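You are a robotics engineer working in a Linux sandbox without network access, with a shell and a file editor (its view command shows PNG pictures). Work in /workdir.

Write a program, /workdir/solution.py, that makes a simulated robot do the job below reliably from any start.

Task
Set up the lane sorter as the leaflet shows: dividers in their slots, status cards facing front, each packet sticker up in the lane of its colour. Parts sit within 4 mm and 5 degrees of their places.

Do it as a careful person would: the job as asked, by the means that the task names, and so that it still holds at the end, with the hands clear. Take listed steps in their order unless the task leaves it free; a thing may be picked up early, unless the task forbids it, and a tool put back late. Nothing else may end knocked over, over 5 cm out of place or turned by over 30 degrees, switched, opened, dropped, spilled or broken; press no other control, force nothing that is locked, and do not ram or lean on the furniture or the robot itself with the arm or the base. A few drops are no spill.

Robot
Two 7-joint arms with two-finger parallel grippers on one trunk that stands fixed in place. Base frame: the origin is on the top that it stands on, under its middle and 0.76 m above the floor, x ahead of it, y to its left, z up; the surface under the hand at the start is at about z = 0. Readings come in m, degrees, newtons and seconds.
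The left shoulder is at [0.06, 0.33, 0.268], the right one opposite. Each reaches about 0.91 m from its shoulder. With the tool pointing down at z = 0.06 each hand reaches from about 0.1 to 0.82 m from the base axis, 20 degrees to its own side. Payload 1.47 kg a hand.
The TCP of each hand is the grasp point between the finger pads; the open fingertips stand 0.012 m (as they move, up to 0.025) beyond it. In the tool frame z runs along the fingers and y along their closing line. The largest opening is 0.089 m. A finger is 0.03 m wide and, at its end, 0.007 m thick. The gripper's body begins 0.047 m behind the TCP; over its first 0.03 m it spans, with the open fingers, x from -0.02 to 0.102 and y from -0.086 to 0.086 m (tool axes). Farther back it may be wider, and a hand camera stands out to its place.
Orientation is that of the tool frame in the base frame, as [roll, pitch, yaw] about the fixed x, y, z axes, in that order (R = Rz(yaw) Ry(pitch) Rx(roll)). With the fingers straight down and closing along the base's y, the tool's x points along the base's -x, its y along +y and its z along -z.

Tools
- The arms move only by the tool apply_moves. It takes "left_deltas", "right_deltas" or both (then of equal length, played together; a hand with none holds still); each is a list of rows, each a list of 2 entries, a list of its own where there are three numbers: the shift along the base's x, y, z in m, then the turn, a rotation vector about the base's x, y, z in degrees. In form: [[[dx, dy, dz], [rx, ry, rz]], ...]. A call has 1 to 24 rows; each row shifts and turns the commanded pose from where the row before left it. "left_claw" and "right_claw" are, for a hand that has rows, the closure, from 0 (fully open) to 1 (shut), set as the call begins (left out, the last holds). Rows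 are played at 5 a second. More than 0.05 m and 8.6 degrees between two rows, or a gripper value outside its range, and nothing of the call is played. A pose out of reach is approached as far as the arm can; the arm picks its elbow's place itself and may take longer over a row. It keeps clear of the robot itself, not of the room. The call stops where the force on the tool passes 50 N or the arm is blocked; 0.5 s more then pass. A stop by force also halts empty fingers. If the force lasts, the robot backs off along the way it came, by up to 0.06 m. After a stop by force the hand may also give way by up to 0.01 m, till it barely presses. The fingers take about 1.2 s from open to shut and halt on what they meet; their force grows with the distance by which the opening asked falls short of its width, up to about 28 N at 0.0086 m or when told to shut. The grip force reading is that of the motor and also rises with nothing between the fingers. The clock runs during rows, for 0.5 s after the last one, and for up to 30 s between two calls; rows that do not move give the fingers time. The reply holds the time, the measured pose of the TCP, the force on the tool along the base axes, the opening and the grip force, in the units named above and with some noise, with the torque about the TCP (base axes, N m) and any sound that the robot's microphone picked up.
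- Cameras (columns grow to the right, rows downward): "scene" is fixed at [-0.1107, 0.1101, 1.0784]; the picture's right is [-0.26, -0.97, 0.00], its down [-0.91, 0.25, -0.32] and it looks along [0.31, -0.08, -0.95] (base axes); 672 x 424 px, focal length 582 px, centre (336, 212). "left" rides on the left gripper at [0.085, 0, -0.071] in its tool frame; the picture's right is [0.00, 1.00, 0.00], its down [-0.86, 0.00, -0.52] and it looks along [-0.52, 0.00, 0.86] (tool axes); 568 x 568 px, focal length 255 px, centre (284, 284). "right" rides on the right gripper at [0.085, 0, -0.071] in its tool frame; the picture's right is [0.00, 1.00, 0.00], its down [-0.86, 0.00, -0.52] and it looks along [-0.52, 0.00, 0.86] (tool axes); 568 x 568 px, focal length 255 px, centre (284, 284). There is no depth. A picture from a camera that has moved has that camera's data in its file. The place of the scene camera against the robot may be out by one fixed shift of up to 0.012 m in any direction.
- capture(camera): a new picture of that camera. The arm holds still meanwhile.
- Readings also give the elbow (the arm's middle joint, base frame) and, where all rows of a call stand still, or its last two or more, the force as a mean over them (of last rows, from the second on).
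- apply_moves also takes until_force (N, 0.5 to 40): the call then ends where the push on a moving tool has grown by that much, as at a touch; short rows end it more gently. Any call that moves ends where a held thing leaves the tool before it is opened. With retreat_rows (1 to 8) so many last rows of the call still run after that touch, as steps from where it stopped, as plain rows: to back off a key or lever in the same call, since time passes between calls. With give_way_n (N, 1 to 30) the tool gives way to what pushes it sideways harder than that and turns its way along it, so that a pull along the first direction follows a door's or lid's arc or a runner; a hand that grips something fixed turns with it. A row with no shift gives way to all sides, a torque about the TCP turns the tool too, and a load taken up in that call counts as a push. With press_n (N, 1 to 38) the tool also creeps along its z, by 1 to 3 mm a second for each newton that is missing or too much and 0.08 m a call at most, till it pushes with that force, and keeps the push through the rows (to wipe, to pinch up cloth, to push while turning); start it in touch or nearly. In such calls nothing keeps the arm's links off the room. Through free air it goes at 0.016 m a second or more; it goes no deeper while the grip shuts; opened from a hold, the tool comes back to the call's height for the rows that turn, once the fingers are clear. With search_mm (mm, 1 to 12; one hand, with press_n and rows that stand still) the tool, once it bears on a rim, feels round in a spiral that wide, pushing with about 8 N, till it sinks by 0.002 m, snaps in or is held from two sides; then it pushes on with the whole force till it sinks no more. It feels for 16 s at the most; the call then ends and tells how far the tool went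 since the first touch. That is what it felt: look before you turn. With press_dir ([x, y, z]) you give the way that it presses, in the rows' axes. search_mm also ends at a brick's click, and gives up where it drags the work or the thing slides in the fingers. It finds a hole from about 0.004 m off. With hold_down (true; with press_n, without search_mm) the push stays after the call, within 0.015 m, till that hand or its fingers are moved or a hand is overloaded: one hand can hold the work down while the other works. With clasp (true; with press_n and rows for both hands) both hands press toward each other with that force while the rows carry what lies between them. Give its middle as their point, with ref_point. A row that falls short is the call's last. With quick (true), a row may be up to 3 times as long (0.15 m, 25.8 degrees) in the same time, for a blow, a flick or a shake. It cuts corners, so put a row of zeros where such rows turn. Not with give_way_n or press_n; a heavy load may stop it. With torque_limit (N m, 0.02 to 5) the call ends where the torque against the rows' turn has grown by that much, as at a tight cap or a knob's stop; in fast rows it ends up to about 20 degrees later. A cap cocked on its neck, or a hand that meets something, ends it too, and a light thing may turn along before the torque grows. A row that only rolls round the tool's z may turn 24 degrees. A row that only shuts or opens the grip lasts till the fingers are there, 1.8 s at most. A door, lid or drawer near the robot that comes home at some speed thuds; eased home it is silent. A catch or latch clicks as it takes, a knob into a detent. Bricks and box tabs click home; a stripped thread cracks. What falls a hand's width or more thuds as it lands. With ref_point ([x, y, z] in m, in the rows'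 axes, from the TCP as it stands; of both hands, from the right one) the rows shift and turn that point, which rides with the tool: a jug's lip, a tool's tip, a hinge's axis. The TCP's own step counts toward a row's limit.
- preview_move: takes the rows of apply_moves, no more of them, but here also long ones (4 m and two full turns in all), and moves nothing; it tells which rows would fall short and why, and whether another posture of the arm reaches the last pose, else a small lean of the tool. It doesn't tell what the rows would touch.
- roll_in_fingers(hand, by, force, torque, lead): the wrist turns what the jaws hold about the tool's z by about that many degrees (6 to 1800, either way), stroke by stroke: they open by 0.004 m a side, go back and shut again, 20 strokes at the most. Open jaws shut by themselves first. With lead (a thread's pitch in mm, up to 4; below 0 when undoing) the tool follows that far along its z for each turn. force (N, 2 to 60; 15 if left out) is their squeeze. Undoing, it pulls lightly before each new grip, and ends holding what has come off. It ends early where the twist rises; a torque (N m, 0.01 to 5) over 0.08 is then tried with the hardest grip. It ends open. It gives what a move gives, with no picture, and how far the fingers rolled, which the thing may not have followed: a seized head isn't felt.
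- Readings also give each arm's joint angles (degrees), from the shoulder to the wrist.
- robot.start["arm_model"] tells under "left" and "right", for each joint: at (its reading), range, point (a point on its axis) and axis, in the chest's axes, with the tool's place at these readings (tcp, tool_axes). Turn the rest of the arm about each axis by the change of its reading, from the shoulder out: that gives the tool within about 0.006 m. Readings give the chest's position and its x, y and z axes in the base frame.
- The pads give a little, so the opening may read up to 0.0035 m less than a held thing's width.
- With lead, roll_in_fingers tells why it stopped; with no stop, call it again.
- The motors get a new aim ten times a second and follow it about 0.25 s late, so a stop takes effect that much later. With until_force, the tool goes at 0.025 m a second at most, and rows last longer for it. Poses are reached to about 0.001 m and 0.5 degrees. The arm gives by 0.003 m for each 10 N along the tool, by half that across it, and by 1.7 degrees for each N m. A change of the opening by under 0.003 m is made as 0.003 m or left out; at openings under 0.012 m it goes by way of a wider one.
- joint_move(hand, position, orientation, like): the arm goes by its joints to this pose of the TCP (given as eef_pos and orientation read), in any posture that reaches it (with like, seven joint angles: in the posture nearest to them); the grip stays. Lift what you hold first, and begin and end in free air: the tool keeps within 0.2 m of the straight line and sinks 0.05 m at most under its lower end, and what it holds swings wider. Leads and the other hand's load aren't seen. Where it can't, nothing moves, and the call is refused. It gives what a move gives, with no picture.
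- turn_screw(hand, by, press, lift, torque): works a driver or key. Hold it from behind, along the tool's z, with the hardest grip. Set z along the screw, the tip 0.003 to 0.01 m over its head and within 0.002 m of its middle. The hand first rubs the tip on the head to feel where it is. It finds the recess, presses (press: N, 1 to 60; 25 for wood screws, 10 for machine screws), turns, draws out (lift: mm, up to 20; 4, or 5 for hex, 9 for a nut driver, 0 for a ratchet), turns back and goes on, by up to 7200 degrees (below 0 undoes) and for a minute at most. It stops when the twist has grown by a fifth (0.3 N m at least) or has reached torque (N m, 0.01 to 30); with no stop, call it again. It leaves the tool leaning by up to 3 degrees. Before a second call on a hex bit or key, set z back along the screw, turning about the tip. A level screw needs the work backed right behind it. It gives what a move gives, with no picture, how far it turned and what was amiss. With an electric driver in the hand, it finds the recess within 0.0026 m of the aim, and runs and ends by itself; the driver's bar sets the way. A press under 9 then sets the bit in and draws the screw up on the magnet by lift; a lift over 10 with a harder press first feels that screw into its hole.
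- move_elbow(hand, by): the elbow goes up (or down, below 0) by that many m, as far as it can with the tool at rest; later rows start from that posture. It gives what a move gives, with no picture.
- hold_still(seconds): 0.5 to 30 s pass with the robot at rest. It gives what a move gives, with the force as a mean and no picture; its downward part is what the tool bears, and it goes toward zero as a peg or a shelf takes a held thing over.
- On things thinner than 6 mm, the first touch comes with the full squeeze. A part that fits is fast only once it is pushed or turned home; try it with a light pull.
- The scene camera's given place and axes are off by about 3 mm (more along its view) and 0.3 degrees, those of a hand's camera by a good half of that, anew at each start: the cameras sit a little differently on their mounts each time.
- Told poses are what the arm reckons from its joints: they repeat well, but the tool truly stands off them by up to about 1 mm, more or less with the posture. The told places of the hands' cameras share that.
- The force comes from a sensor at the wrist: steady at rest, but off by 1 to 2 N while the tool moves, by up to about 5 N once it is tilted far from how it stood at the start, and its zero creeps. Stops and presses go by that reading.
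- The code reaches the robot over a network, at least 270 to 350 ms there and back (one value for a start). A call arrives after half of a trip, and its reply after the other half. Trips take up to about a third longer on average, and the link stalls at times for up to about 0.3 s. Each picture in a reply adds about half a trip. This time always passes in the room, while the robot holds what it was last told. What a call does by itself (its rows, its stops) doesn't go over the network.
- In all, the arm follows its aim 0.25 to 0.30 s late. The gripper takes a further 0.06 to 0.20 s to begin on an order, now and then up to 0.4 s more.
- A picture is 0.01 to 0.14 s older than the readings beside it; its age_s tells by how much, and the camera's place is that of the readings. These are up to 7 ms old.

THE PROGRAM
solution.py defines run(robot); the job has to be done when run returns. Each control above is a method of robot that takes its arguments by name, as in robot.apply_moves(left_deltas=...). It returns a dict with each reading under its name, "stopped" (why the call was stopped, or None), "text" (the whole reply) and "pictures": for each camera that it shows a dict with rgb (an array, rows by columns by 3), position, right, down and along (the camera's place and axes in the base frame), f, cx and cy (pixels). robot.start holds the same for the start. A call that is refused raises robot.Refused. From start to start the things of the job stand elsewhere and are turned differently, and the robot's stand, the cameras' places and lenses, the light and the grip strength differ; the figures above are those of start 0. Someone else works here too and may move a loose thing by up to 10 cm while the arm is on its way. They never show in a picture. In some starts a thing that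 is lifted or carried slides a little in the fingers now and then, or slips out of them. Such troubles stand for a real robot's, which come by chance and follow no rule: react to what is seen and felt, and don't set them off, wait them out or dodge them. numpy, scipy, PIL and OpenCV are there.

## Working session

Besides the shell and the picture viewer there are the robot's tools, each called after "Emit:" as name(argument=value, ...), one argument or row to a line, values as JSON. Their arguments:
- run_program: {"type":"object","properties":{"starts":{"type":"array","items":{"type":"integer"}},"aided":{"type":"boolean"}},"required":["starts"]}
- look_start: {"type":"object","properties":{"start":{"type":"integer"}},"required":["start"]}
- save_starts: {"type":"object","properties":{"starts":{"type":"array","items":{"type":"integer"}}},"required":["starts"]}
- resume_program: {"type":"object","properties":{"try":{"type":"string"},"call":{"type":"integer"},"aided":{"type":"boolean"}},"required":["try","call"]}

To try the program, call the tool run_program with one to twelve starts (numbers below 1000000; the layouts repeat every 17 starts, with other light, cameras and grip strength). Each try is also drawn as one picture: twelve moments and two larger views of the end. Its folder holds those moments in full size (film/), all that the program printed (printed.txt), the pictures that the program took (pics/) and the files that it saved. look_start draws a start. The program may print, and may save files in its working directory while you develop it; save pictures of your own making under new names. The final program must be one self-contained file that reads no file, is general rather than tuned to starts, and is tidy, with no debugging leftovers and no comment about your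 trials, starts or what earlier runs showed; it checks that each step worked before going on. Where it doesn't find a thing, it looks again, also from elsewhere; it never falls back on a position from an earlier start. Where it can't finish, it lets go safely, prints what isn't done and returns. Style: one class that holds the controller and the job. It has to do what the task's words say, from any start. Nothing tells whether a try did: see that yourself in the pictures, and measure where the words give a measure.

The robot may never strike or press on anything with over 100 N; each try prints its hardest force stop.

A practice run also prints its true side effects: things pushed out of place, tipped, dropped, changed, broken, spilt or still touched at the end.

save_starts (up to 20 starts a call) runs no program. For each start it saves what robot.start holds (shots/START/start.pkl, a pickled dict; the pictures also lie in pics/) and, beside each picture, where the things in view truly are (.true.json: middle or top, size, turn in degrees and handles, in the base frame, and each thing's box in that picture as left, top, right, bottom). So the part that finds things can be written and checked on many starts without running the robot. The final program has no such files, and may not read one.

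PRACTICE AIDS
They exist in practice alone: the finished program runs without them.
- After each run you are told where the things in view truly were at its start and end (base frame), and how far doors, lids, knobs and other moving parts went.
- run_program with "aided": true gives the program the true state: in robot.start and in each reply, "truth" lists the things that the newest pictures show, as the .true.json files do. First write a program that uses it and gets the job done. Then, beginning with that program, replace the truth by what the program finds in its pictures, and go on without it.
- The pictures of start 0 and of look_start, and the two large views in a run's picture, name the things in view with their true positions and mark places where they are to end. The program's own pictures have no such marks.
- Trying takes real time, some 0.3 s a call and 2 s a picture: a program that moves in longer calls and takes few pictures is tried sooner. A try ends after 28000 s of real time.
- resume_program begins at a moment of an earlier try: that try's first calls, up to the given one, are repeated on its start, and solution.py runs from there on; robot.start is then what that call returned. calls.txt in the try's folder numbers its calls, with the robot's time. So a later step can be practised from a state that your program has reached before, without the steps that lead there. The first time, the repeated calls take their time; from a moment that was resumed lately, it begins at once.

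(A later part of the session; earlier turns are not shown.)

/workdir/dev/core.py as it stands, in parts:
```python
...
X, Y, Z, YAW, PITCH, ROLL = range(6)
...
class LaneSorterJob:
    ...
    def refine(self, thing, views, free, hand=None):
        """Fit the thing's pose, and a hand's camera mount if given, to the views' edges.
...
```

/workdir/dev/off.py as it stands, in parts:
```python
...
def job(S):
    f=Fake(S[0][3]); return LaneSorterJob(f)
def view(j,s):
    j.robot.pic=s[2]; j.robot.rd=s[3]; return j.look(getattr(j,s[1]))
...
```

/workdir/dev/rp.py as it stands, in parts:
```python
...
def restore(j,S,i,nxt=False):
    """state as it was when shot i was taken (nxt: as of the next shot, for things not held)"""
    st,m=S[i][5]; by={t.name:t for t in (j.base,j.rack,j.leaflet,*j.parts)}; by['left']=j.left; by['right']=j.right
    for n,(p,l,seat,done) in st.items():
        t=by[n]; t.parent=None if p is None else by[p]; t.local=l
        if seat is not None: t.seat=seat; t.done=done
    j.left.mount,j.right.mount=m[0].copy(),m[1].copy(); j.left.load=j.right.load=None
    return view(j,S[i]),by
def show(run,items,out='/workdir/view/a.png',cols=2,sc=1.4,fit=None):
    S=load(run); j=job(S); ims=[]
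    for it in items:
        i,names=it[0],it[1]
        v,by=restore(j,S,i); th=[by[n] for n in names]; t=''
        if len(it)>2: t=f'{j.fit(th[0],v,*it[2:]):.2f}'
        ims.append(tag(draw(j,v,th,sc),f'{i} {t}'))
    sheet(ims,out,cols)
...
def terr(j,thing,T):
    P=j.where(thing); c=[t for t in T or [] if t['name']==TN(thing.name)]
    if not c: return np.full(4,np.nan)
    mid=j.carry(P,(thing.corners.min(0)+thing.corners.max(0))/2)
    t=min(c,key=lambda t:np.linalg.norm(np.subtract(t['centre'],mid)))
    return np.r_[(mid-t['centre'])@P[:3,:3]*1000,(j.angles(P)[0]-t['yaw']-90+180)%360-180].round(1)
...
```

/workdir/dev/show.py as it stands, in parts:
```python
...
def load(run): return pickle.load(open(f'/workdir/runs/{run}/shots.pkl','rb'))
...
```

```bash
cd /workdir; sed -n 760,1061p dev/core.py; cat dev/wrap.py; cat dev/build.sh
```

```text
    def align(self, thing, view, free, reach):
        """Move the thing, by up to reach mm in three ways, to where its edges agree best."""
        outline, pose = self.outline(view, thing), self.where(thing)
        if len(outline.points) < 12:
            return
        free = free[:3]
        pixels = self.edge_pixels(outline, pose)
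        rates = np.array([
            ((self.edge_pixels(outline, pose @ self.shift(thing, free, unit)) - pixels)
             * outline.normals).sum(1) for unit in np.eye(len(free))])
        trials = np.array(list(product(np.linspace(-reach, reach, 17), repeat=len(free))))
        radius = int(min(reach * np.abs(rates).sum(0).max(), 30)) + 1
        strength = self.edge_strength(outline, pose, radius)
        votes = np.pad(strength / (strength + 0.15), ((0, 0), (1, 1)))
        columns = np.clip(2 * (trials @ rates + radius) + 1.5, 0, votes.shape[1] - 1).astype(int)
        scores = votes[np.arange(len(votes)), columns].mean(1)
        scores *= 1 - 0.03 * ((trials / reach) ** 2).sum(1)
        thing.local = thing.local @ self.shift(thing, free, trials[scores.argmax()])

    def refine(self, thing, views, free, hand=None):
        """Fit the thing's pose, and a hand's camera mount if given, to the views' edges.

        Returns the share of the clear-cut edge points that found an edge, in the worst view.
        """
        outlines = [self.outline(view, thing) for view in views]
        if min(outline.sure.sum() for outline in outlines) < 12:
            return 0.0
        start = thing.local
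        values = np.r_[np.zeros(len(free)), hand.mount if hand else []]
        stiffness = np.r_[np.full(len(free), 0.15), (0.3, 0.3, 0.3, 3, 3, 3) if hand else []]

        def set_values(trial):
            thing.local = start @ self.shift(thing, free, trial[:len(free)])
            if hand:
                hand.mount = trial[len(free):]

        def across(outline):
            return (self.edge_pixels(outline, self.where(thing)) * outline.normals).sum(1)

        def misfit(trial, goals, weights):
            set_values(trial)
            errors = np.concatenate([across(outline) for outline in outlines]) - goals
            return np.r_[errors * weights, trial * stiffness]

        for radius in (4, 3, 2, 2):
            found = [self.nearest_edges(each, self.where(thing), radius) for each in outlines]
            offsets, strengths = np.concatenate(found, axis=1)
            goals = np.concatenate([across(outline) for outline in outlines]) + offsets
            values = least_squares(misfit, values, loss='cauchy', f_scale=0.25 * radius,
                                   args=(goals, np.minimum(strengths / 0.15, 1)), max_nfev=12).x
            set_values(values)
        return min(self.agreement(outline, self.where(thing)) for outline in outlines)

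    def agreement(self, outline, pose):
        """Share of the clear-cut edge points that lie on an edge, each direction counting alike."""
        offsets, strengths = self.nearest_edges(outline, pose, 2)
        met = (np.abs(offsets) < 1.5) & (strengths > 0.05)
        counted = outline.sure | (outline.signed & met)
        overall = met[counted].mean()
        groups = [met[counted & (outline.axis == axis)] for axis in (X, Y, Z)]
        return min((group.sum() + 12 * overall) / (len(group) + 12) for group in groups)

    def fit(self, thing, view, free=(X, Y, YAW), reach=10):
        if reach > 12:
            self.align(thing, view, free, reach)
        self.align(thing, view, free, min(reach, 10))
        return self.refine(thing, [view], free)

    def probe(self, thing, view, places, z):
        """How well the picture's colours suit the thing at each (x, y, yaw) at height z."""
        maps = self.colour_maps(view)
        turn = np.radians(places[:, 2:])
        cos, sin = np.cos(turn), np.sin(turn)
        scores = 1
        for key, weight, pairs in thing.probes:
            x, y, height = pairs.reshape(-1, 3).T
            points = np.stack(np.broadcast_arrays(places[:, :1] + cos * x - sin * y,
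                                                  places[:, 1:2] + sin * x + cos * y,
                                                  height + z), axis=-1)
            values = self.lookup(maps[key], self.project(view, points))
            contrast = np.tanh(3 * (values[:, ::2] - values[:, 1::2]))
            count = len(pairs) - 0.6 * np.isnan(contrast).sum(1)
            scores = scores * np.maximum(np.nansum(contrast, axis=1) / count, 0.05) ** weight
        return scores

    def search(self, thing, view, centre, half_range, z=0.0):
        """Look for the thing, in any heading, round a point; say whether it is found."""
        size = np.abs(thing.corners[:, :2]).max()
        step = np.array([0.007 + size / 30, 0.007 + size / 30, 8.0])
        offsets = np.arange(-half_range, half_range + step[0] / 2, step[0])
        places = np.array(list(product(centre[0] + offsets, centre[1] + offsets,
                                       np.arange(0, 360, step[2]))))
        scores = np.concatenate([self.probe(thing, view, chunk, z)
                                 for chunk in np.array_split(places, len(places) // 8000 + 1)])
        neighbours = np.array(list(product((0, -1, 1), repeat=3)))
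        before, results = (thing.parent, thing.local), []
        thing.parent = None
        for _ in range(5):
            place = places[scores.argmax()]
            apart = np.abs(places - place)
            turn = np.minimum(apart[:, 2], 360 - apart[:, 2])
            scores[(apart[:, :2].max(1) < size / 2) & (turn < 40)] = -np.inf
            for scale in (0.5, 0.5, 0.25, 0.25):
                trials = place + neighbours * step * scale
                trial_scores = self.probe(thing, view, trials, z)
                place = trials[trial_scores.argmax()]
            thing.local = self.pose(place[0], place[1], z, place[2])
            share = self.fit(thing, view, reach=8 + size / MM / 14)
            results.append((share + trial_scores.max(), share, trial_scores.max(), thing.local))
        _, share, score, thing.local = max(results, key=lambda result: result[0])
        found = share > thing.agreement and score > 0.4 and share + score > 1
        if not found:
            thing.parent, thing.local = before
        return found

    def track(self, thing, view, free=(X, Y, YAW), reach=10):
        """Fit the thing near where it was last; if it isn't there, change nothing."""
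        before = thing.local
        found = self.fit(thing, view, free, reach) > thing.agreement
        if not found:
            thing.local = before
        return found

    def turn_by_print(self, card, view):
        """Turn the card's model round if the face in view says that the print is on the other."""
        pose = self.where(card)
        side = np.sign((np.linalg.inv(pose) @ self.camera(view))[X, 3])
        contrasts = []
        for z in np.arange(31, 47, 2):
            row = self.carry(pose, MM * np.array([(side, y, z) for y in range(-30, 31)]))
            row = row[self.unhidden(view, row)]
            if len(row) > 30:
                brightness = self.lookup(view.image, self.project(view, row)).max(1)
                dark, bright = np.percentile(brightness, (10, 80))
                contrasts.append(1 - dark / bright)
        if len(contrasts) >= 3 and (np.mean(contrasts) > PRINT_CONTRAST) != (side < 0):
            card.local = card.local @ self.pose(yaw=180)

    # ---- Moving ----------------------------------------------------------------------------

    def take_readings(self, readings):
        """Keep the hands' state; raise if one of them has lost what it held."""
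        for hand in (self.left, self.right):
            tool = Rotation.from_euler('xyz', readings[f'{hand.side}_orientation'], degrees=True)
            hand.local = np.eye(4)
            hand.local[:3, :3] = tool.as_matrix() @ TOOL_DOWN
            hand.local[:3, 3] = readings[f'{hand.side}_eef_pos']
            hand.opening = readings[f'{hand.side}_finger_gap']
            hand.joints = readings[f'{hand.side}_joint angles']
        for hand in (self.left, self.right):
            if hand.load is not None and not self.holds(hand, hand.load):
                self.attach(hand.load, None)
                hand.load = None
                raise RuntimeError('it slipped out of the fingers')

    def upright(self, pose, z=None, rise=0.0):
        """The pose with the fingers straight down, at height z or raised by so much."""
        height = pose[Z, 3] + rise if z is None else z
        return self.pose(*pose[:2, 3], height, self.angles(pose)[0])

    @staticmethod
    def wrist_angle(hand, stance):
        """What the last joint reads at a stance while the elbow is up."""
        bearing = np.arctan2(stance[Y] - hand.sign * SHOULDER_Y, stance[X] - SHOULDER_X)
        return hand.sign * (stance[YAW] - np.degrees(bearing)) - 180

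    def stance(self, hand, pose, wrist):
        """A pose as (x, y, z, yaw, pitch, roll), its yaw wound to bring the wrist near an angle."""
        stance = np.r_[pose[:3, 3], self.angles(pose)]
        stance[YAW] += hand.sign * 360 * round((wrist - self.wrist_angle(hand, stance)) / 360)
        return stance

    def strain(self, hand, pose):
        """How awkward a pose is for the wrist."""
        wrist = self.wrist_angle(hand, self.stance(hand, pose, WRIST_MIDDLE))
        return 0.05 * abs(wrist) + max(abs(wrist - WRIST_MIDDLE) - 110, 0)

    @staticmethod
    def route(start, end):
        """Stances that lead from one to another: up, out into the open, across, in, and down."""
        across = np.linalg.norm(end[:2] - start[:2])
        turn = abs(end[YAW] - start[YAW])
        if across < 0.004 and turn < 2:
            return [start, end]
        above = [np.r_[each[:2], max(each[Z], CARRY_Z), each[3:]] for each in (start, end)]
        stances = [*above, end]
        if across > 0.12 or turn > 30:
            stances[1:1] = [np.r_[max(each[X], OPEN_X), each[1:]] for each in above]
        route = [start]
        for stance in stances:
            if np.abs((stance - route[-1]) / (MM, MM, MM, 0.5, 0.5, 0.5)).max() < 4:
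                route[max(len(route) - 1, 1):] = [stance] if len(route) > 1 else []
            else:
                route.append(stance)
        return route

    def rows(self, start, end, step, turn=8):
        """Rows of at most so many m and degrees that lead from one stance to another."""
        change = end - start
        count = int(max(np.linalg.norm(change[:3]) / step, np.linalg.norm(change[3:]) / turn)) + 1
        poses = [self.pose(*stance) for stance in np.linspace(start, end, count + 1)]
        return [[(after[:3, 3] - before[:3, 3]).tolist(),
                 Rotation.from_matrix(after[:3, :3] @ before[:3, :3].T)
                 .as_rotvec(degrees=True).tolist()] for before, after in zip(poses, poses[1:])]

    def plan(self, hand, goal):
        """The route to a pose, winding the wrist the better way, and whether the arm can do it."""
        start = self.stance(hand, hand.local, hand.joints[6])
        ends = [self.stance(hand, goal, wrist) for wrist in (-100, 100)]
        wrists = {round(self.wrist_angle(hand, end)): end for end in ends}
        usable = [wrist for wrist in wrists if abs(wrist - WRIST_MIDDLE) < 205]
        usable.sort(key=lambda wrist: abs(wrist - WRIST_MIDDLE) + abs(wrist - hand.joints[6]) / 10)
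        routes = [self.route(start, wrists[wrist]) for wrist in usable]
        for route in routes:
            rows = [row for leg in zip(route, route[1:]) for row in self.rows(*leg, 1, 90)]
            if 'fall short' not in self.robot.preview_move(**{f'{hand.side}_deltas': rows})['text']:
                return route, True
        return routes[0], False

    def go(self, hand, stance, step=0.04, opening=None, **options):
        """Go straight to a stance; return why the robot stopped, if it did."""
        rows = self.rows(self.stance(hand, hand.local, hand.joints[6]), stance, step)
        if opening is not None:
            options[f'{hand.side}_claw'] = float(np.clip(1 - opening / FULL_OPENING, 0, 1))
        for first in range(0, len(rows), 24):
            options[f'{hand.side}_deltas'] = rows[first:first + 24]
            reply = self.robot.apply_moves(**options)
            self.take_readings(reply)
            if reply['stopped']:
                return reply['stopped']
        return None

    def move(self, hand, goal, **options):
        """Go straight to a pose that is near."""
        return self.go(hand, self.stance(hand, goal, hand.joints[6]), **options)

    def is_at(self, hand, goal):
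        distance, turn = self.difference(hand.local, goal)
        return distance < 0.004 and turn < 2

    def come_over(self, hand, part, goal, clearance, opening=None):
        """Come straight down through free air to stand so high over a pose at a part's grip."""
        above, near = self.upright(goal, CARRY_Z), self.upright(goal, rise=clearance)
        self.travel(hand, above, opening)
        if self.is_at(hand, above):
            self.move(hand, near, step=0.025)
        if not self.is_at(hand, near):
            self.failed_grips.add((hand.side, id(part.grip)))
            raise RuntimeError('the hand did not get where it should')

    def feel_down(self, hand, goal, force):
        """Go slowly to a pose; say whether the hand touched something on the way."""
        touched = self.move(hand, goal, step=0.005, until_force=force)
        if not touched and not self.is_at(hand, goal):
            raise RuntimeError('the arm cannot reach down')
        return bool(touched)

    def travel(self, hand, goal, opening=None):
        """Take the hand as near as it gets to a pose, over everything that stands on the table."""
        route, _ = self.plan(hand, goal)
        for start, stance in zip(route, route[1:]):
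            last_and_high = stance is route[-1] and start[Z] > CARRY_Z - 0.01
            stopped = self.go(hand, stance, opening=opening if last_and_high else None)
            if stopped and 'force' in stopped:
                raise RuntimeError(f'the {hand.side} arm met something on its way')
            twisted = abs(hand.joints[2]) > 70 and abs(self.wrist_angle(hand, stance)) < 130
            if (twisted and stance[X] >= OPEN_X) or not self.is_at(hand, self.pose(*stance)):
                self.change_posture(hand, stance)
        if opening is not None and abs(hand.opening - opening) > 0.003:
            self.set_opening(hand, opening)

    def change_posture(self, hand, stance):
        """Try to get to a stance by the joints, well above the table, with the elbow up."""
        high = max(stance[Z], 0.3)
        self.move(hand, self.pose(z=high - hand.local[Z, 3]) @ hand.local)
        wrist = self.wrist_angle(hand, stance)
        like = [wrist + 180 - hand.sign * stance[YAW], -25, 0, hand.joints[3], 0, 75,
                np.clip(wrist, -170, 170)]
        tool = Rotation.from_matrix(self.pose(*stance)[:3, :3] @ TOOL_DOWN)
        with suppress(self.robot.Refused):
            self.take_readings(self.robot.joint_move(
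                hand=hand.side, position=[float(stance[X]), float(stance[Y]), float(high)],
                orientation=tool.as_euler('xyz', degrees=True).tolist(),
                like=[float(angle) for angle in like]))
        self.move(hand, self.pose(*stance))

    def park(self, hand):
        goal = self.pose(0.3, hand.sign * 0.5, 0.4, hand.sign * 170)
        if not self.is_at(hand, goal):
            self.travel(hand, goal)

    def other(self, hand):
        return self.right if hand is self.left else self.left

    def use(self, hand):
        """Make room for this hand by parking the other."""
        self.park(self.other(hand))


def run(robot):
    LaneSorterJob(robot).run()


import pickle, time, traceback
np.set_printoptions(precision=1, suppress=True, linewidth=200)


class Spy:
    def __init__(s, robot): s._r = robot; s.truth = robot.start.get('truth'); s.last = robot.start; s.n = 0; s.pic = None
    def __getattr__(s, k):
        f = getattr(s._r, k)
        if not callable(f) or k == 'Refused': return f
        def g(**kw):
            s.n += 1
            r = f(**kw)
            if k == 'capture': s.truth = r.get('truth'); s.pic = r['pictures'][kw['camera']]
            elif k != 'preview_move': s.last = r
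            elif 'fall short' in r['text']: s.log('PREVIEW', r['text'][:330].replace('\n', ' '))
            return r
        return g


class Dev(LaneSorterJob):
    def __init__(s, robot):
        s.f = open('log.txt', 'w'); s.shots = []; s.depth = 0
        super().__init__(Spy(robot)); s.robot.log = s.log
    def log(s, *a): print(f"[{s.robot.n} {s.robot.last.get('time_s', 0):.0f}s]", *a, file=s.f, flush=True)
    def things(s): return [s.base, s.rack, s.leaflet, *s.parts]
    def state(s):
        nm = lambda p: None if p is None else getattr(p, 'name', None) or p.side
        return {t.name: (nm(t.parent), t.local, getattr(t, 'seat', None), getattr(t, 'done', None)) for t in s.things()}, (s.left.mount.copy(), s.right.mount.copy())
    def look(s, hand):
        v = super().look(hand); v.index = len(s.shots); v.truth = s.robot.truth
        pic = dict(s.robot.pic)
        rd = {k: x for k, x in s.robot.last.items() if k not in ('pictures', 'text', 'truth', 'arm_model')}
        s.shots.append(['', hand.side, pic, rd, s.robot.truth, s.state()])
        return v
    def terr(s, thing, truth):
        if not truth or thing.local is None: return ''
        n = thing.name
        n = ('lane sorter base' if n == 'sorter base' else 'divider rack' if n == 'rack' else 'short lane divider' if 'divider' in n
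             else n.replace(' card', ' status card').replace(' packet', '-stickered packet'))
        P = s.where(thing); c = [t for t in truth if t['name'] == n]
        if not c: return ''
        mid = s.carry(P, (thing.corners.min(0) + thing.corners.max(0)) / 2)
        t = min(c, key=lambda t: np.linalg.norm(np.subtract(t['centre'], mid)))
        d = (mid - t['centre']) @ P[:3, :3] * 1000
        dy = (s.angles(P)[0] - t['yaw'] - 90 + 180) % 360 - 180
        return f'err {d} {dy:.1f}'
    def fit(s, thing, view, free=(X, Y, YAW), reach=10):
        b = thing.local; a = super().fit(thing, view, free, reach)
        D = np.linalg.inv(b) @ thing.local
        s.log('  ' * s.depth, f'fit #{view.index} {thing.name} {a:.2f} d', np.r_[D[:3, 3] * 1000, s.angles(D)], s.terr(thing, view.truth))
        return a
    def probe(s, *a):
        r = super().probe(*a); s.score = r.max(); return r
    def go(s, hand, stance, step=0.04, opening=None, **o):
        try:
            r = super().go(hand, stance, step, opening, **o)
        finally:
            L = s.robot.last; txt = L['text']
            s.log('  ' * s.depth, 'go', hand.side[0], np.r_[stance[:3] * 1000, stance[3:]].round(), 'off', (hand.local[:3, 3] - stance[:3]) * 1000, f'gap {hand.opening*1000:.1f}',
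                  'F', np.array(L[f'{hand.side}_force']), 'q', np.array(hand.joints).round().astype(int), f"ez {L[f'{hand.side}_elbow'][2]:.2f}", (np.array(L[f'{hand.side}_elbow'][:2])*100).astype(int), (L['stopped'] or '')[:70], ' '.join(l for l in txt.split('\n') if 'heard' in l))
        return r
    def run(s):
        try:
            super().run()
            if s.robot.truth is not None:
                s.robot.capture(camera='scene'); s.final(s.robot.truth)
        except Exception:
            s.log(traceback.format_exc()); print(traceback.format_exc()[-600:])
        finally:
            pickle.dump(s.shots, open('shots.pkl', 'wb'))
    def final(s, T):
        b = [t for t in T if t['name'] == 'lane sorter base'][0]
        B = s.pose(b['centre'][0], b['centre'][1], 0, b['yaw'] + 90) @ s.pose(-0.001); o = []
        for p in s.parts:
            if not hasattr(p, 'seat'): continue
            k = p.parent, p.local; p.parent, p.local = None, B @ p.seat
            o.append(p.name[0] + p.name.split()[1][0] + ':' + s.terr(p, T)[4:].replace('  ', ' ')); p.parent, p.local = k
        s.log('FINAL', *o)


def _traced(name):
    def g(s, *a, **k):
        lab = ' '.join(getattr(x, 'name', None) or getattr(x, 'side', '') for x in a if isinstance(x, Record))
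        s.log('  ' * s.depth + '>', name, lab); s.depth += 1
        try:
            r = getattr(LaneSorterJob, name)(s, *a, **k)
            if name in ('search', 'check', 'is_seated', 'inspect', 'take_stock', 'read_leaflet'): s.log('  ' * s.depth + '<', name, r)
            if name == 'calibrate': s.log('  mount', a[0].mount.round(2).tolist())
            return r
        except Exception as e:
            s.log('  ' * s.depth + '!', name, e); raise
        finally: s.depth -= 1
    setattr(Dev, name, g)


for _n in 'calibrate read_leaflet install pick place check is_seated inspect finish locate search take_stock put_back change_posture'.split(): _traced(_n)


def run(robot):
    Dev(robot).run()
#!/bin/bash
cd /workdir
if [ "$1" = final ]; then cp dev/core.py solution.py; else cat dev/core.py dev/wrap.py > solution.py; fi
python -c "import ast;ast.parse(open('solution.py').read())" && awk 'length>100{print FILENAME": "FNR" too long"}' dev/core.py
```

```bash
cd /workdir; cat dev/rp.py dev/off.py dev/show.py dev/lg.sh dev/sum.py dev/ed.py; ls runs
```

```text
"""replay helper for Dev logs"""
import sys; sys.path.insert(0,"/workdir/dev")
from off import *
def restore(j,S,i,nxt=False):
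    """state as it was when shot i was taken (nxt: as of the next shot, for things not held)"""
    st,m=S[i][5]; by={t.name:t for t in (j.base,j.rack,j.leaflet,*j.parts)}; by['left']=j.left; by['right']=j.right
    for n,(p,l,seat,done) in st.items():
        t=by[n]; t.parent=None if p is None else by[p]; t.local=l
        if seat is not None: t.seat=seat; t.done=done
    j.left.mount,j.right.mount=m[0].copy(),m[1].copy(); j.left.load=j.right.load=None
    return view(j,S[i]),by
def show(run,items,out='/workdir/view/a.png',cols=2,sc=1.4,fit=None):
    S=load(run); j=job(S); ims=[]
    for it in items:
        i,names=it[0],it[1]
        v,by=restore(j,S,i); th=[by[n] for n in names]; t=''
        if len(it)>2: t=f'{j.fit(th[0],v,*it[2:]):.2f}'
        ims.append(tag(draw(j,v,th,sc),f'{i} {t}'))
    sheet(ims,out,cols)
TN=lambda n:('lane sorter base' if n == 'sorter base' else 'divider rack' if n == 'rack' else 'short lane divider' if 'divider' in n else n.replace(' card', ' status card').replace(' packet', '-stickered packet'))
def terr(j,thing,T):
    P=j.where(thing); c=[t for t in T or [] if t['name']==TN(thing.name)]
    if not c: return np.full(4,np.nan)
    mid=j.carry(P,(thing.corners.min(0)+thing.corners.max(0))/2)
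    t=min(c,key=lambda t:np.linalg.norm(np.subtract(t['centre'],mid)))
    return np.r_[(mid-t['centre'])@P[:3,:3]*1000,(j.angles(P)[0]-t['yaw']-90+180)%360-180].round(1)
def crop(j,v,t,half=70,sc=5,things=None,at=None):
    im=draw(j,v,things if things is not None else [t],sc); p=j.carry(j.where(t),(t.corners.min(0)+t.corners.max(0))/2 if at is None else np.array(at))
    c=j.project(v,p)*sc; h=int(half*sc); x=int(np.clip(568*sc-c[0],h,568*sc-h)); y=int(np.clip(480*sc-c[1],h,480*sc-h)); return np.ascontiguousarray(im[y-h:y+h,x-h:x+h])
import sys,time; sys.path.insert(0,'/workdir/dev')
from show import *; from core import *
np.set_printoptions(precision=2,suppress=True,linewidth=200)
class Fake:
    def __init__(s,rd): s.start=rd
    def hold_still(s,seconds): return s.rd
    def capture(s,camera): return {'pictures':{camera:s.pic}}
def job(S):
    f=Fake(S[0][3]); return LaneSorterJob(f)
def view(j,s):
    j.robot.pic=s[2]; j.robot.rd=s[3]; return j.look(getattr(j,s[1]))
def truth(S,i,name,near=None):
    for k in list(range(i,-1,-1))+list(range(i,len(S))):
        c=[t for t in S[k][4] if t['name']==name]
        if c: return c[0] if near is None else min(c,key=lambda t:np.linalg.norm(np.subtract(t['centre'],near)))
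def tpose(j,t):
    P=j.pose(t['centre'][0],t['centre'][1],t['foot_top_z'][0],t['yaw']+90)
    if t['name']=='lane sorter base': P=P@j.pose(-0.001)
    return P
def err(j,P,Q):
    D=np.linalg.inv(Q)@P; return np.r_[D[:3,3]*1000,j.angles(D)].round(1)
def draw(j,v,things,sc=1.5,g=0.7):
    im=gam(np.clip(v.image,0,255).astype(np.uint8),g); im[~v.free]=(im[~v.free]*0.6+np.array([0,40,40])).astype(np.uint8); im=up(im,sc)
    for t in things:
        if t.local is None: continue
        o=j.outline(v,t)
        if not len(o.points): continue
        P=j.where(t); px=j.edge_pixels(o,P); off,st=j.nearest_edges(o,P,2); ok=(np.abs(off)<1.5)&(st>0.05)
        for p,k,sg in zip(px,ok,o.signed):
            cv2.circle(im,(int((p[0]+.5)*sc*4-2),int((p[1]+.5)*sc*4-2)),3,((0,255,0) if sg else (0,200,255)) if k else ((255,0,0) if sg else (255,0,255)),-1,shift=2)
    return im[:int(480*sc)][::-1,::-1]
RUNS=[f'007_start{r}' for r in (2,3,7,8,9,13)]
def calibrated(r):
    S=load(r); j=job(S); j.search(j.base,view(j,S[0]),(0.28,0),0.24)
    for h,ids in ((j.right,(2,3,4)),(j.left,(6,7,8))):
        vs=[view(j,S[i]) for i in ids]
        for k in range(2): a=j.refine(j.base,vs,(X,Y,YAW),h)
    return S,j
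def setscene(j,S,i,skip=()):
    """put all things where the truth has them (base: keep)"""
    T=S[i][4]
    for c in COLOURS:
        for th,n in ((j.cards[c],c+' status card'),(j.packets[c],c+'-stickered packet')):
            t=truth(S,i,n); th.parent=None; th.local=tpose(j,t)
            if th.kind=='card': th.local=th.local
    D=[t for t in T if t['name']=='short lane divider']
    for k,d in enumerate(j.dividers): d.parent=None; d.local=tpose(j,D[k]) if k<len(D) else None
    j.rack.local=tpose(j,truth(S,i,'divider rack'))
import pickle,sys,numpy as np,cv2
def load(run): return pickle.load(open(f'/workdir/runs/{run}/shots.pkl','rb'))
def gam(im,g=0.55): return (255*(im/255.)**g).astype(np.uint8)
def sheet(ims,out,cols=2):
    h=max(i.shape[0] for i in ims); w=max(i.shape[1] for i in ims)
    W=np.zeros((h*((len(ims)+cols-1)//cols),w*cols,3),np.uint8)
    for k,im in enumerate(ims): W[(k//cols)*h:(k//cols)*h+im.shape[0],(k%cols)*w:(k%cols)*w+im.shape[1]]=im
    cv2.imwrite(out,W[...,::-1])
def up(im,s): return cv2.resize(im,None,fx=s,fy=s,interpolation=cv2.INTER_CUBIC)
def tag(im,t):
    im=np.ascontiguousarray(im); cv2.putText(im,str(t),(5,18),0,0.55,(255,255,0),1); return im
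#!/bin/bash
# lg.sh run pattern before after
grep -B${3:-0} -A${4:-0} -- "$2" /workdir/runs/$1/log.txt | sed 's/  */ /g; s/ 0\. 0\.\]/]/; s/stopped in row/STOP/' | cut -c1-${5:-150}
import sys,re,glob,collections,numpy as np
for r in sorted(glob.glob(f'/workdir/runs/{sys.argv[1]}*')):
    L=open(r+'/log.txt').read().split('\n'); print('==',r.split('/')[-1])
    A=collections.defaultdict(list); ctx=''; insearch=False
    for l in L:
        if '> search' in l: insearch=True; best=[]
        m=re.search(r'fit #(\d+) (.*?) (\d\.\d\d) d',l)
        if m:
            k=m[2].split()[-1] if 'divider' not in m[2] else 'divider'
            if insearch: best.append((float(m[3]),k,m[1]))
            else: A[k].append((float(m[3]),m[1]))
        if '< search' in l: insearch=False; b=max(best); A['s:'+b[1]].append((b[0],b[2]))
    print('  low:',*[k+' '+','.join(f'{a:.2f}#{i}' for a,i in sorted(v)[:2])+';' for k,v in A.items()])
    ez=[float(x) for l in L for x in re.findall(r'ez (\d\.\d+)',l)]
    print('  min elbow',min(ez),'postures',sum('> change_posture' in l for l in L),'heard',[re.search(r'\[(\d+)',l)[1]+l.split('heard')[1][:12] for l in L if 'heard' in l])
    for l in L:
        if 'FINAL' in l:
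            E=re.findall(r'(\w\w):\[(.*?)\] (\S+)',l); print('  final',*[f"{n}:{np.linalg.norm([float(x) for x in v.split()]):.1f}/{abs(float(t)):.0f}" for n,v,t in E])
P='/workdir/dev/core.py'
s=open(P).read()
def rep(a,b,n=1):
    global s
    assert s.count(a)==n,(a,s.count(a)); s=s.replace(a,b)
def between(a,b,new):
    global s
    i=s.index(a); k=s.index(b,i+1); s=s[:i]+new+s[k:]
def save(): open(P,'w').write(s)
002_start1
003_start0
004_start0
005_start0
006_start0
007_start13
007_start2
007_start3
007_start7
007_start8
007_start9
008_start13
009_start0
010_start0
010_start13
010_start2
010_start8
011_start5
012_start17
012_start19
012_start26
012_start30
013_start20
013_start23
013_start34
013_start43
013_start47
```

```bash
cd /workdir; grep -v ' go ' runs/013_start43/log.txt | cut -c1-150 | head -70; cat > /tmp/v1.py <<'E'
import sys; sys.path.insert(0,'/workdir/dev')
from rp import *
show('013_start43',[(i,['sorter base'],(X,Y,YAW)) for i in (5,6,7,8)],sc=1.4)
E
python /tmp/v1.py
```

```text
[2 6s] > locate right sorter base
[6 9s]   > search sorter base 
[6 9s]      fit #0 sorter base 0.99 d [-5.3 -2.   0.  -0.4  0.   0. ] err [ 1.2  0.1 -0.5] -0.4
[6 9s]      fit #0 sorter base 0.28 d [-2.1  2.   0.  -2.4  0.   0. ] err [-6.7 -0.2 -0.5] 179.6
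[6 9s]      fit #0 sorter base 0.16 d [10.6  9.7  0.   1.4  0.   0. ] err [31.  49.5 -0.5] 41.4
[6 9s]      fit #0 sorter base 0.30 d [-10.3  14.4   0.   -8.5   0.    0. ] err [   1.3 -189.8   -0.5] -0.5
[6 9s]      fit #0 sorter base 0.21 d [ -7.1 -19.6   0.    8.4   0.    0. ] err [-56.7 233.5  -0.5] -35.6
[6 9s]     < search True
[6 9s] > calibrate right
[10 14s]    fit #1 sorter base 1.00 d [-0.  -0.4  0.  -0.   0.   0. ] err [ 1.2 -0.3 -0.5] -0.4
[14 20s]    fit #2 sorter base 1.00 d [-0.8  0.2  0.  -0.   0.   0. ] err [ 0.4 -0.1 -0.5] -0.4
[18 26s]    fit #3 sorter base 1.00 d [-0.4  0.2  0.   0.   0.   0. ] err [-0.   0.1 -0.5] -0.4
[18 26s]   mount [1.1, 0.83, 0.54, 0.27, -0.26, 0.15]
[18 26s] > read_leaflet 
[23 35s]   > search leaflet 
[23 35s]      fit #4 leaflet 0.77 d [-4.2 13.9  0.  -1.9  0.   0. ] 
[23 35s]      fit #4 leaflet 0.22 d [ 6.5 -3.2  0.   3.   0.   0. ] 
[23 35s]      fit #4 leaflet 0.15 d [17.9 13.2  0.  -6.7  0.   0. ] 
[23 35s]      fit #4 leaflet 0.47 d [  0.  -17.5   0.    2.4   0.    0. ] 
[23 35s]      fit #4 leaflet 0.12 d [ 1.9 -0.9  0.  -2.4  0.   0. ] 
[23 35s]     < search True
[23 35s]   < read_leaflet ('yellow', 'blue', 'green', 'red')
[25 42s] > calibrate left
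[29 48s]    fit #5 sorter base 0.61 d [2.2 0.6 0.  0.4 0.  0. ] err [ 2.8  0.4 -0.5] -0.4
[33 54s]    fit #6 sorter base 0.65 d [-3.9 -1.4  0.   0.1  0.   0. ] err [-1.1 -1.  -0.5] -0.3
[37 59s]    fit #7 sorter base 0.72 d [-1.6 -0.7  0.  -0.2  0.   0. ] err [-2.7 -1.7 -0.5] -0.5
[37 59s]   > locate left sorter base
[41 67s]     > search sorter base 
[41 67s]        fit #8 sorter base 0.62 d [-4.8 -2.8  0.  -0.2  0.   0. ] err [ 2.3  3.2 -0.5] -0.2
[41 67s]        fit #8 sorter base 0.32 d [ 8.  -2.7  0.   1.6  0.   0. ] err [-1.  -2.4 -0.5] 179.6
[41 67s]        fit #8 sorter base 0.25 d [14.   9.1  0.  -7.8  0.   0. ] err [107.6 132.2  -0.5] -95.8
[41 67s]        fit #8 sorter base 0.21 d [-12.9  -0.6   0.   -6.6   0.    0. ] err [  -8.6 -207.9   -0.5] 3.4
[41 67s]        fit #8 sorter base 0.32 d [-8.4 -5.7  0.   2.3  0.   0. ] err [203.  176.   -0.5] 54.3
[41 67s]       < search True
[45 73s]    fit #9 sorter base 0.61 d [ 0.  -2.8  0.  -0.2  0.   0. ] err [ 2.3  0.4 -0.5] -0.4
[49 79s]    fit #10 sorter base 0.44 d [-3.6  0.   0.   0.1  0.   0. ] err [-1.3  0.4 -0.5] -0.3
[53 85s]    fit #11 sorter base 0.97 d [-4.1 -2.4  0.  -0.1  0.   0. ] err [-1.8 -2.  -0.5] -0.5
[53 85s]   > locate left sorter base
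[58 94s]     > search sorter base 
[58 94s]        fit #12 sorter base 0.62 d [-4.7 -3.3  0.  -0.2  0.   0. ] err [ 2.3  3.3 -0.5] -0.2
[58 94s]        fit #12 sorter base 0.33 d [ 8.3 -2.2  0.   1.7  0.   0. ] err [-0.5 -2.5 -0.5] 179.7
[58 94s]        fit #12 sorter base 0.19 d [-15.8   1.3   0.   -6.7   0.    0. ] err [  -8.8 -207.9   -0.5] 3.3
[58 94s]        fit #12 sorter base 0.27 d [-8.5 -6.   0.   2.3  0.   0. ] err [203.3 176.   -0.5] 54.3
[58 94s]        fit #12 sorter base 0.35 d [-18.3  11.7   0.   -2.    0.    0. ] err [ 82.8 115.5  -0.5] -86.0
[58 94s]       < search True
[62 99s]    fit #13 sorter base 0.55 d [-1.  -3.2  0.  -0.2  0.   0. ] err [ 1.3  0.1 -0.5] -0.3
[66 105s]    fit #14 sorter base 0.45 d [-4.4  0.9  0.  -0.4  0.   0. ] err [-3.1  1.  -0.5] -0.8
[68 109s]   > change_posture left
[73 116s]    fit #15 sorter base 0.98 d [-2.4 -2.8  0.  -0.2  0.   0. ] err [-1.1 -2.8 -0.5] -0.5
[73 116s]   > locate left sorter base
[78 126s]     > search sorter base 
[78 126s]        fit #16 sorter base 0.65 d [-4.4 -5.4  0.  -0.4  0.   0. ] err [ 2.6  1.2 -0.5] -0.4
[78 126s]        fit #16 sorter base 0.33 d [ 8.5 -2.   0.   1.7  0.   0. ] err [-0.3 -2.3 -0.5] 179.7
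[78 126s]        fit #16 sorter base 0.21 d [-14.1   3.6   0.   -6.9   0.    0. ] err [  -8.7 -208.    -0.5] 3.1
[78 126s]        fit #16 sorter base 0.28 d [-8.6 -5.9  0.   2.2  0.   0. ] err [202.9 176.6  -0.5] 54.2
[78 126s]        fit #16 sorter base 0.29 d [-14.7  11.1   0.   -2.2   0.    0. ] err [ 86.  115.2  -0.5] -86.2
[78 126s]       < search True
[78 126s]   ! calibrate the views of the left camera do not agree
[78 126s] > finish 
[78 126s]   > put_back left
[80 132s]   > put_back right
[81 132s] FINAL d1:[253. 158.2  5. ] -146.0 d2:[253. 253.2  5. ] -146.0 d3:[253. 348.2  5. ] -146.0 yc:[276.5 349.2 66. ] -146.0 bc:[359.4 198.3 66. ]
```

View /workdir/view/a.png

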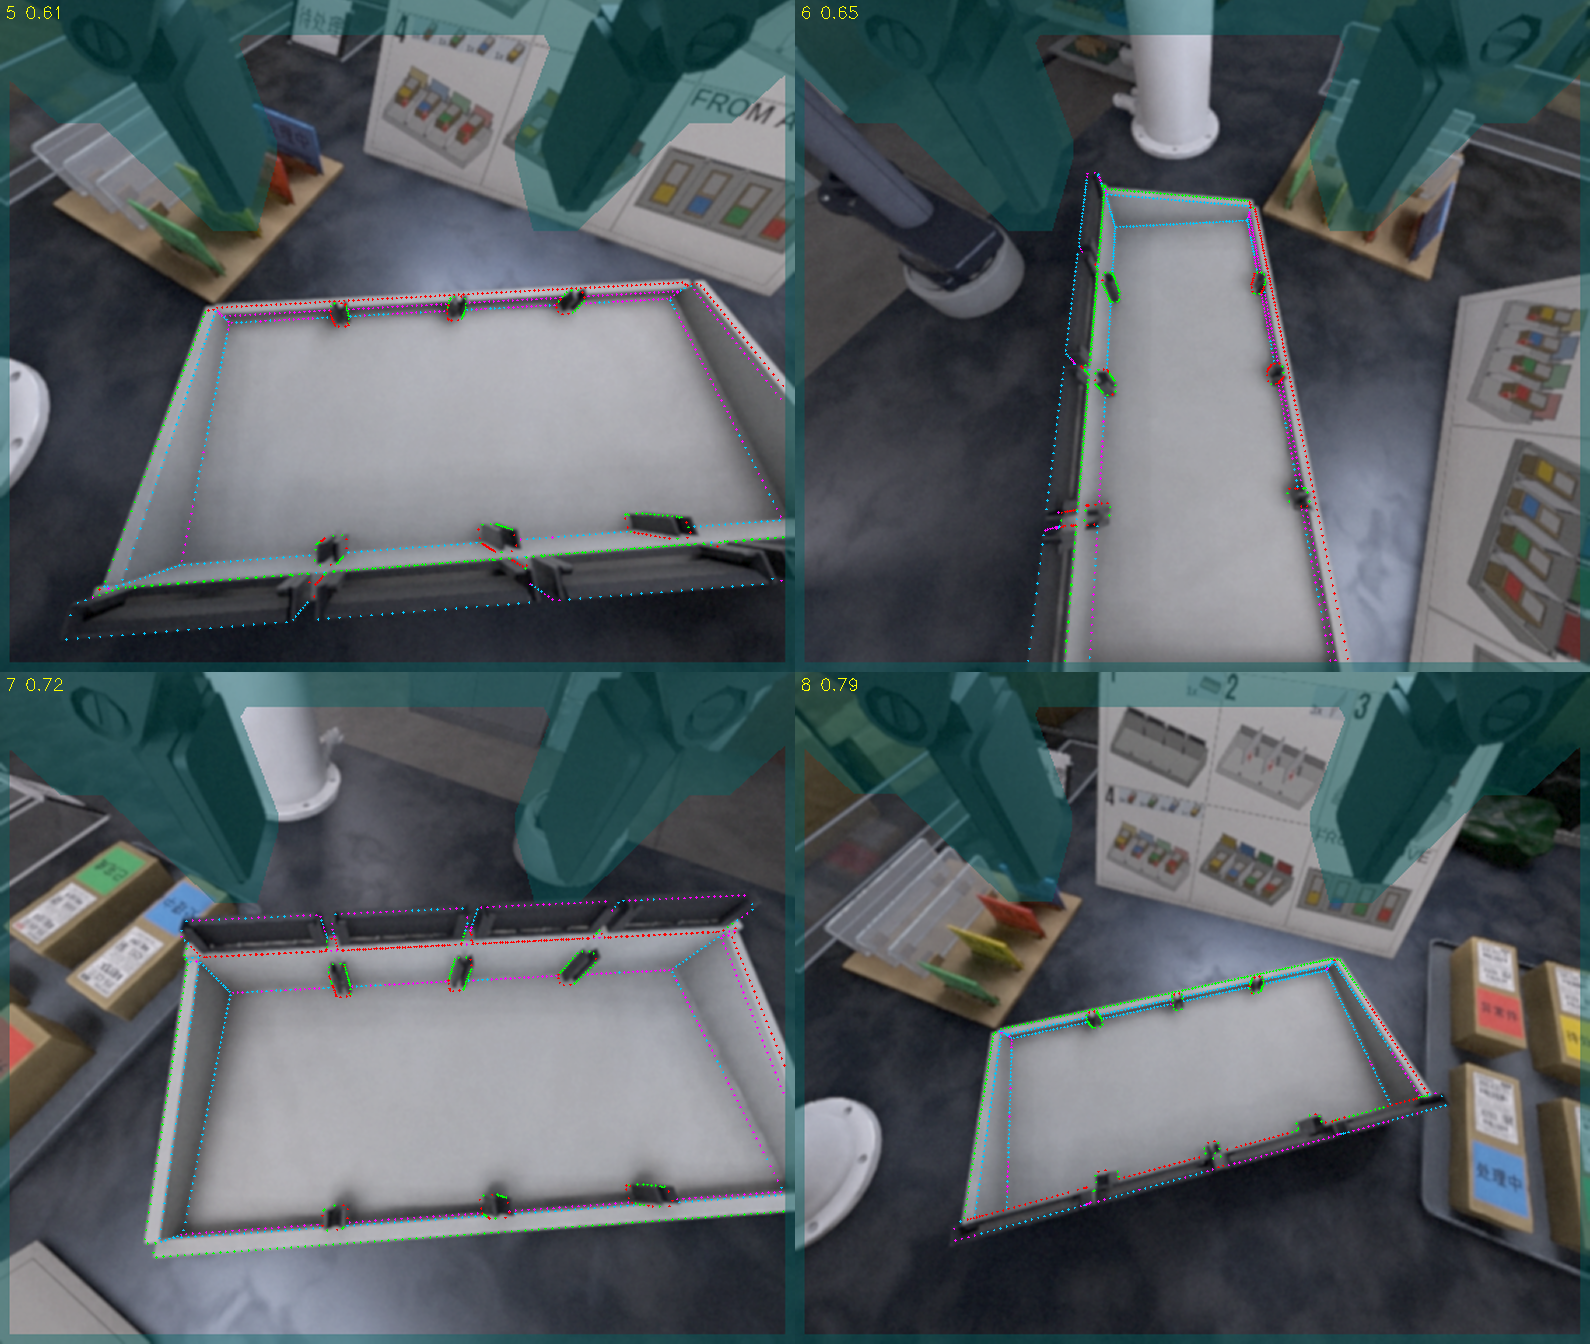

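```bash
cd /workdir; grep -h "mount" runs/01[0-3]*/log.txt | sed 's/.*mount//' ; grep -v ' go ' runs/013_start20/log.txt | cut -c1-130 | sed -n '2,3p;8,14p;20,24p;30,36p'
```

```text
 [-1.88, -1.83, -1.95, 0.08, -0.19, -0.22]
 [1.01, -3.11, -1.56, 0.04, -0.07, -0.3]
 [-0.64, 0.41, 2.62, 0.16, -0.05, -0.03]
 [2.76, -0.78, -2.42, -0.46, 0.12, -0.2]
 [-0.86, 0.42, 1.83, 0.13, 0.15, -0.14]
 [0.2, -2.07, 2.18, -0.63, 0.31, -0.1]
 [-1.25, 1.31, -1.34, 0.13, -0.24, -0.12]
 [0.85, -1.04, 1.0, -0.64, 0.3, 0.05]
 [-2.11, 1.56, 0.74, 0.09, 0.1, -0.12]
 [1.72, -1.62, 0.34, -0.12, -0.1, -0.11]
 [-2.31, -0.6, -2.92, 0.03, -0.03, -0.01]
 [1.44, 0.62, 1.79, -0.08, -0.05, 0.11]
 [-1.65, -0.3, 1.09, 0.06, -0.34, -0.15]
 [1.47, -1.84, -1.97, -0.41, 0.17, -0.14]
 [-2.74, 0.74, 1.88, 0.13, -0.14, 0.11]
 [-0.24, 0.12, 2.49, -0.06, 0.06, 0.09]
 [-0.27, 4.07, 0.6, -0.35, 0.12, 0.05]
 [2.34, -0.07, -1.27, 0.43, -0.21, 0.07]
 [-0.47, -1.22, 0.53, 0.37, -0.21, -0.09]
 [2.29, -0.91, -0.64, 0.07, -0.03, -0.04]
 [-2.03, -0.59, 0.07, 0.23, -0.17, 0.03]
 [-0.52, -2.41, 1.46, -0.07, 0.18, 0.09]
 [1.1, 0.83, 0.54, 0.27, -0.26, 0.15]
 [-1.9, 0.75, -2.48, -0.15, -0.05, 0.07]
 [0.74, -1.61, 0.11, -0.03, 0.0, -0.08]
[6 10s]   > search sorter base 
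[6 10s]      fit #0 sorter base 1.00 d [1.6 1.6 0.  0.9 0.  0. ] err [-3.   0.4 -0.5] -0.1
[6 10s]     < search True
[6 10s] > calibrate right
[10 15s]    fit #1 sorter base 0.99 d [ 0.6  1.7  0.  -0.   0.   0. ] err [-2.5  2.1 -0.5] -0.2
[14 21s]    fit #2 sorter base 0.99 d [ 4.8 -0.4  0.  -0.   0.   0. ] err [ 2.3  1.7 -0.5] -0.2
[18 27s]    fit #3 sorter base 0.99 d [ 0.3 -5.2  0.  -0.   0.   0. ] err [ 2.6 -3.5 -0.5] -0.2
[18 27s]   > locate right sorter base
[22 35s]     > search sorter base 
[22 35s]       < search True
[26 40s]    fit #5 sorter base 0.99 d [1.1 1.9 0.  0.  0.  0. ] err [-2.   2.7 -0.5] -0.1
[30 46s]    fit #6 sorter base 0.99 d [ 4.5 -1.3  0.  -0.   0.   0. ] err [ 2.5  1.4 -0.5] -0.2
[34 52s]    fit #7 sorter base 0.99 d [-0.2 -5.8  0.   0.1  0.   0. ] err [ 2.3 -4.4 -0.5] -0.1
[34 52s]   > locate right sorter base
[39 62s]        fit #8 sorter base 0.38 d [ 5.9  2.1  0.  -1.1  0.   0. ] err [  -2.9 -121.4   -0.5] -0.1
[39 62s]       < search True
[43 67s]    fit #9 sorter base 0.99 d [1.5 2.8 0.  0.1 0.  0. ] err [-1.4  3.6 -0.5] -0.1
[47 72s]    fit #10 sorter base 0.98 d [ 4.9 -3.1  0.  -0.1  0.   0. ] err [ 3.6  0.5 -0.5] -0.1
[51 78s]    fit #11 sorter base 0.97 d [-2.3 -4.1  0.   0.   0.   0. ] err [ 1.3 -3.6 -0.5] -0.1
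[51 78s]   mount [-0.27, 4.07, 0.6, -0.35, 0.12, 0.05]
[51 78s] > read_leaflet 
```

```bash
cd /workdir; cat > /tmp/v2.py <<'E'
import sys; sys.path.insert(0,'/workdir/dev')
from rp import *
S=load('013_start43'); j=job(S)
for d in (0,4,-4,8,-8):
    v,by=restore(j,S,5); vs=[view(j,S[i]) for i in (5,6,7)]
    j.left.mount[2]=d
    t=time.time()
    print(d,[round(j.refine(j.base,vs,(X,Y,YAW),j.left),2) for _ in range(4)],j.left.mount,terr(j,j.base,S[5][4]),time.time()-t)
E
python /tmp/v2.py
```

```text
0 [np.float64(1.0), np.float64(1.0), np.float64(1.0), np.float64(1.0)] [ 2.82  0.38  4.48  0.45 -0.19  0.05] [ 0.1 -0.7 -0.5 -0.9] 0.4458591938018799
4 [np.float64(1.0), np.float64(1.0), np.float64(1.0), np.float64(1.0)] [ 2.8   0.39  4.48  0.45 -0.19  0.05] [ 0.1 -0.7 -0.5 -0.9] 0.49749302864074707
-4 [np.float64(0.6), np.float64(0.59), np.float64(0.6), np.float64(0.6)] [-5.21 -1.7  -5.21 -3.03  1.88  0.12] [ 1.  -0.  -0.5  3.2] 0.646784782409668
8 [np.float64(1.0), np.float64(1.0), np.float64(1.0), np.float64(1.0)] [ 2.81  0.38  4.48  0.45 -0.19  0.05] [ 0.1 -0.7 -0.5 -0.9] 0.4242110252380371
-8 [np.float64(0.6), np.float64(0.6), np.float64(0.6), np.float64(0.6)] [-5.75 -2.9  -6.62 -3.5   2.02 -0.07] [ 0.9 -0.2 -0.5  3.8] 0.6392288208007812
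```

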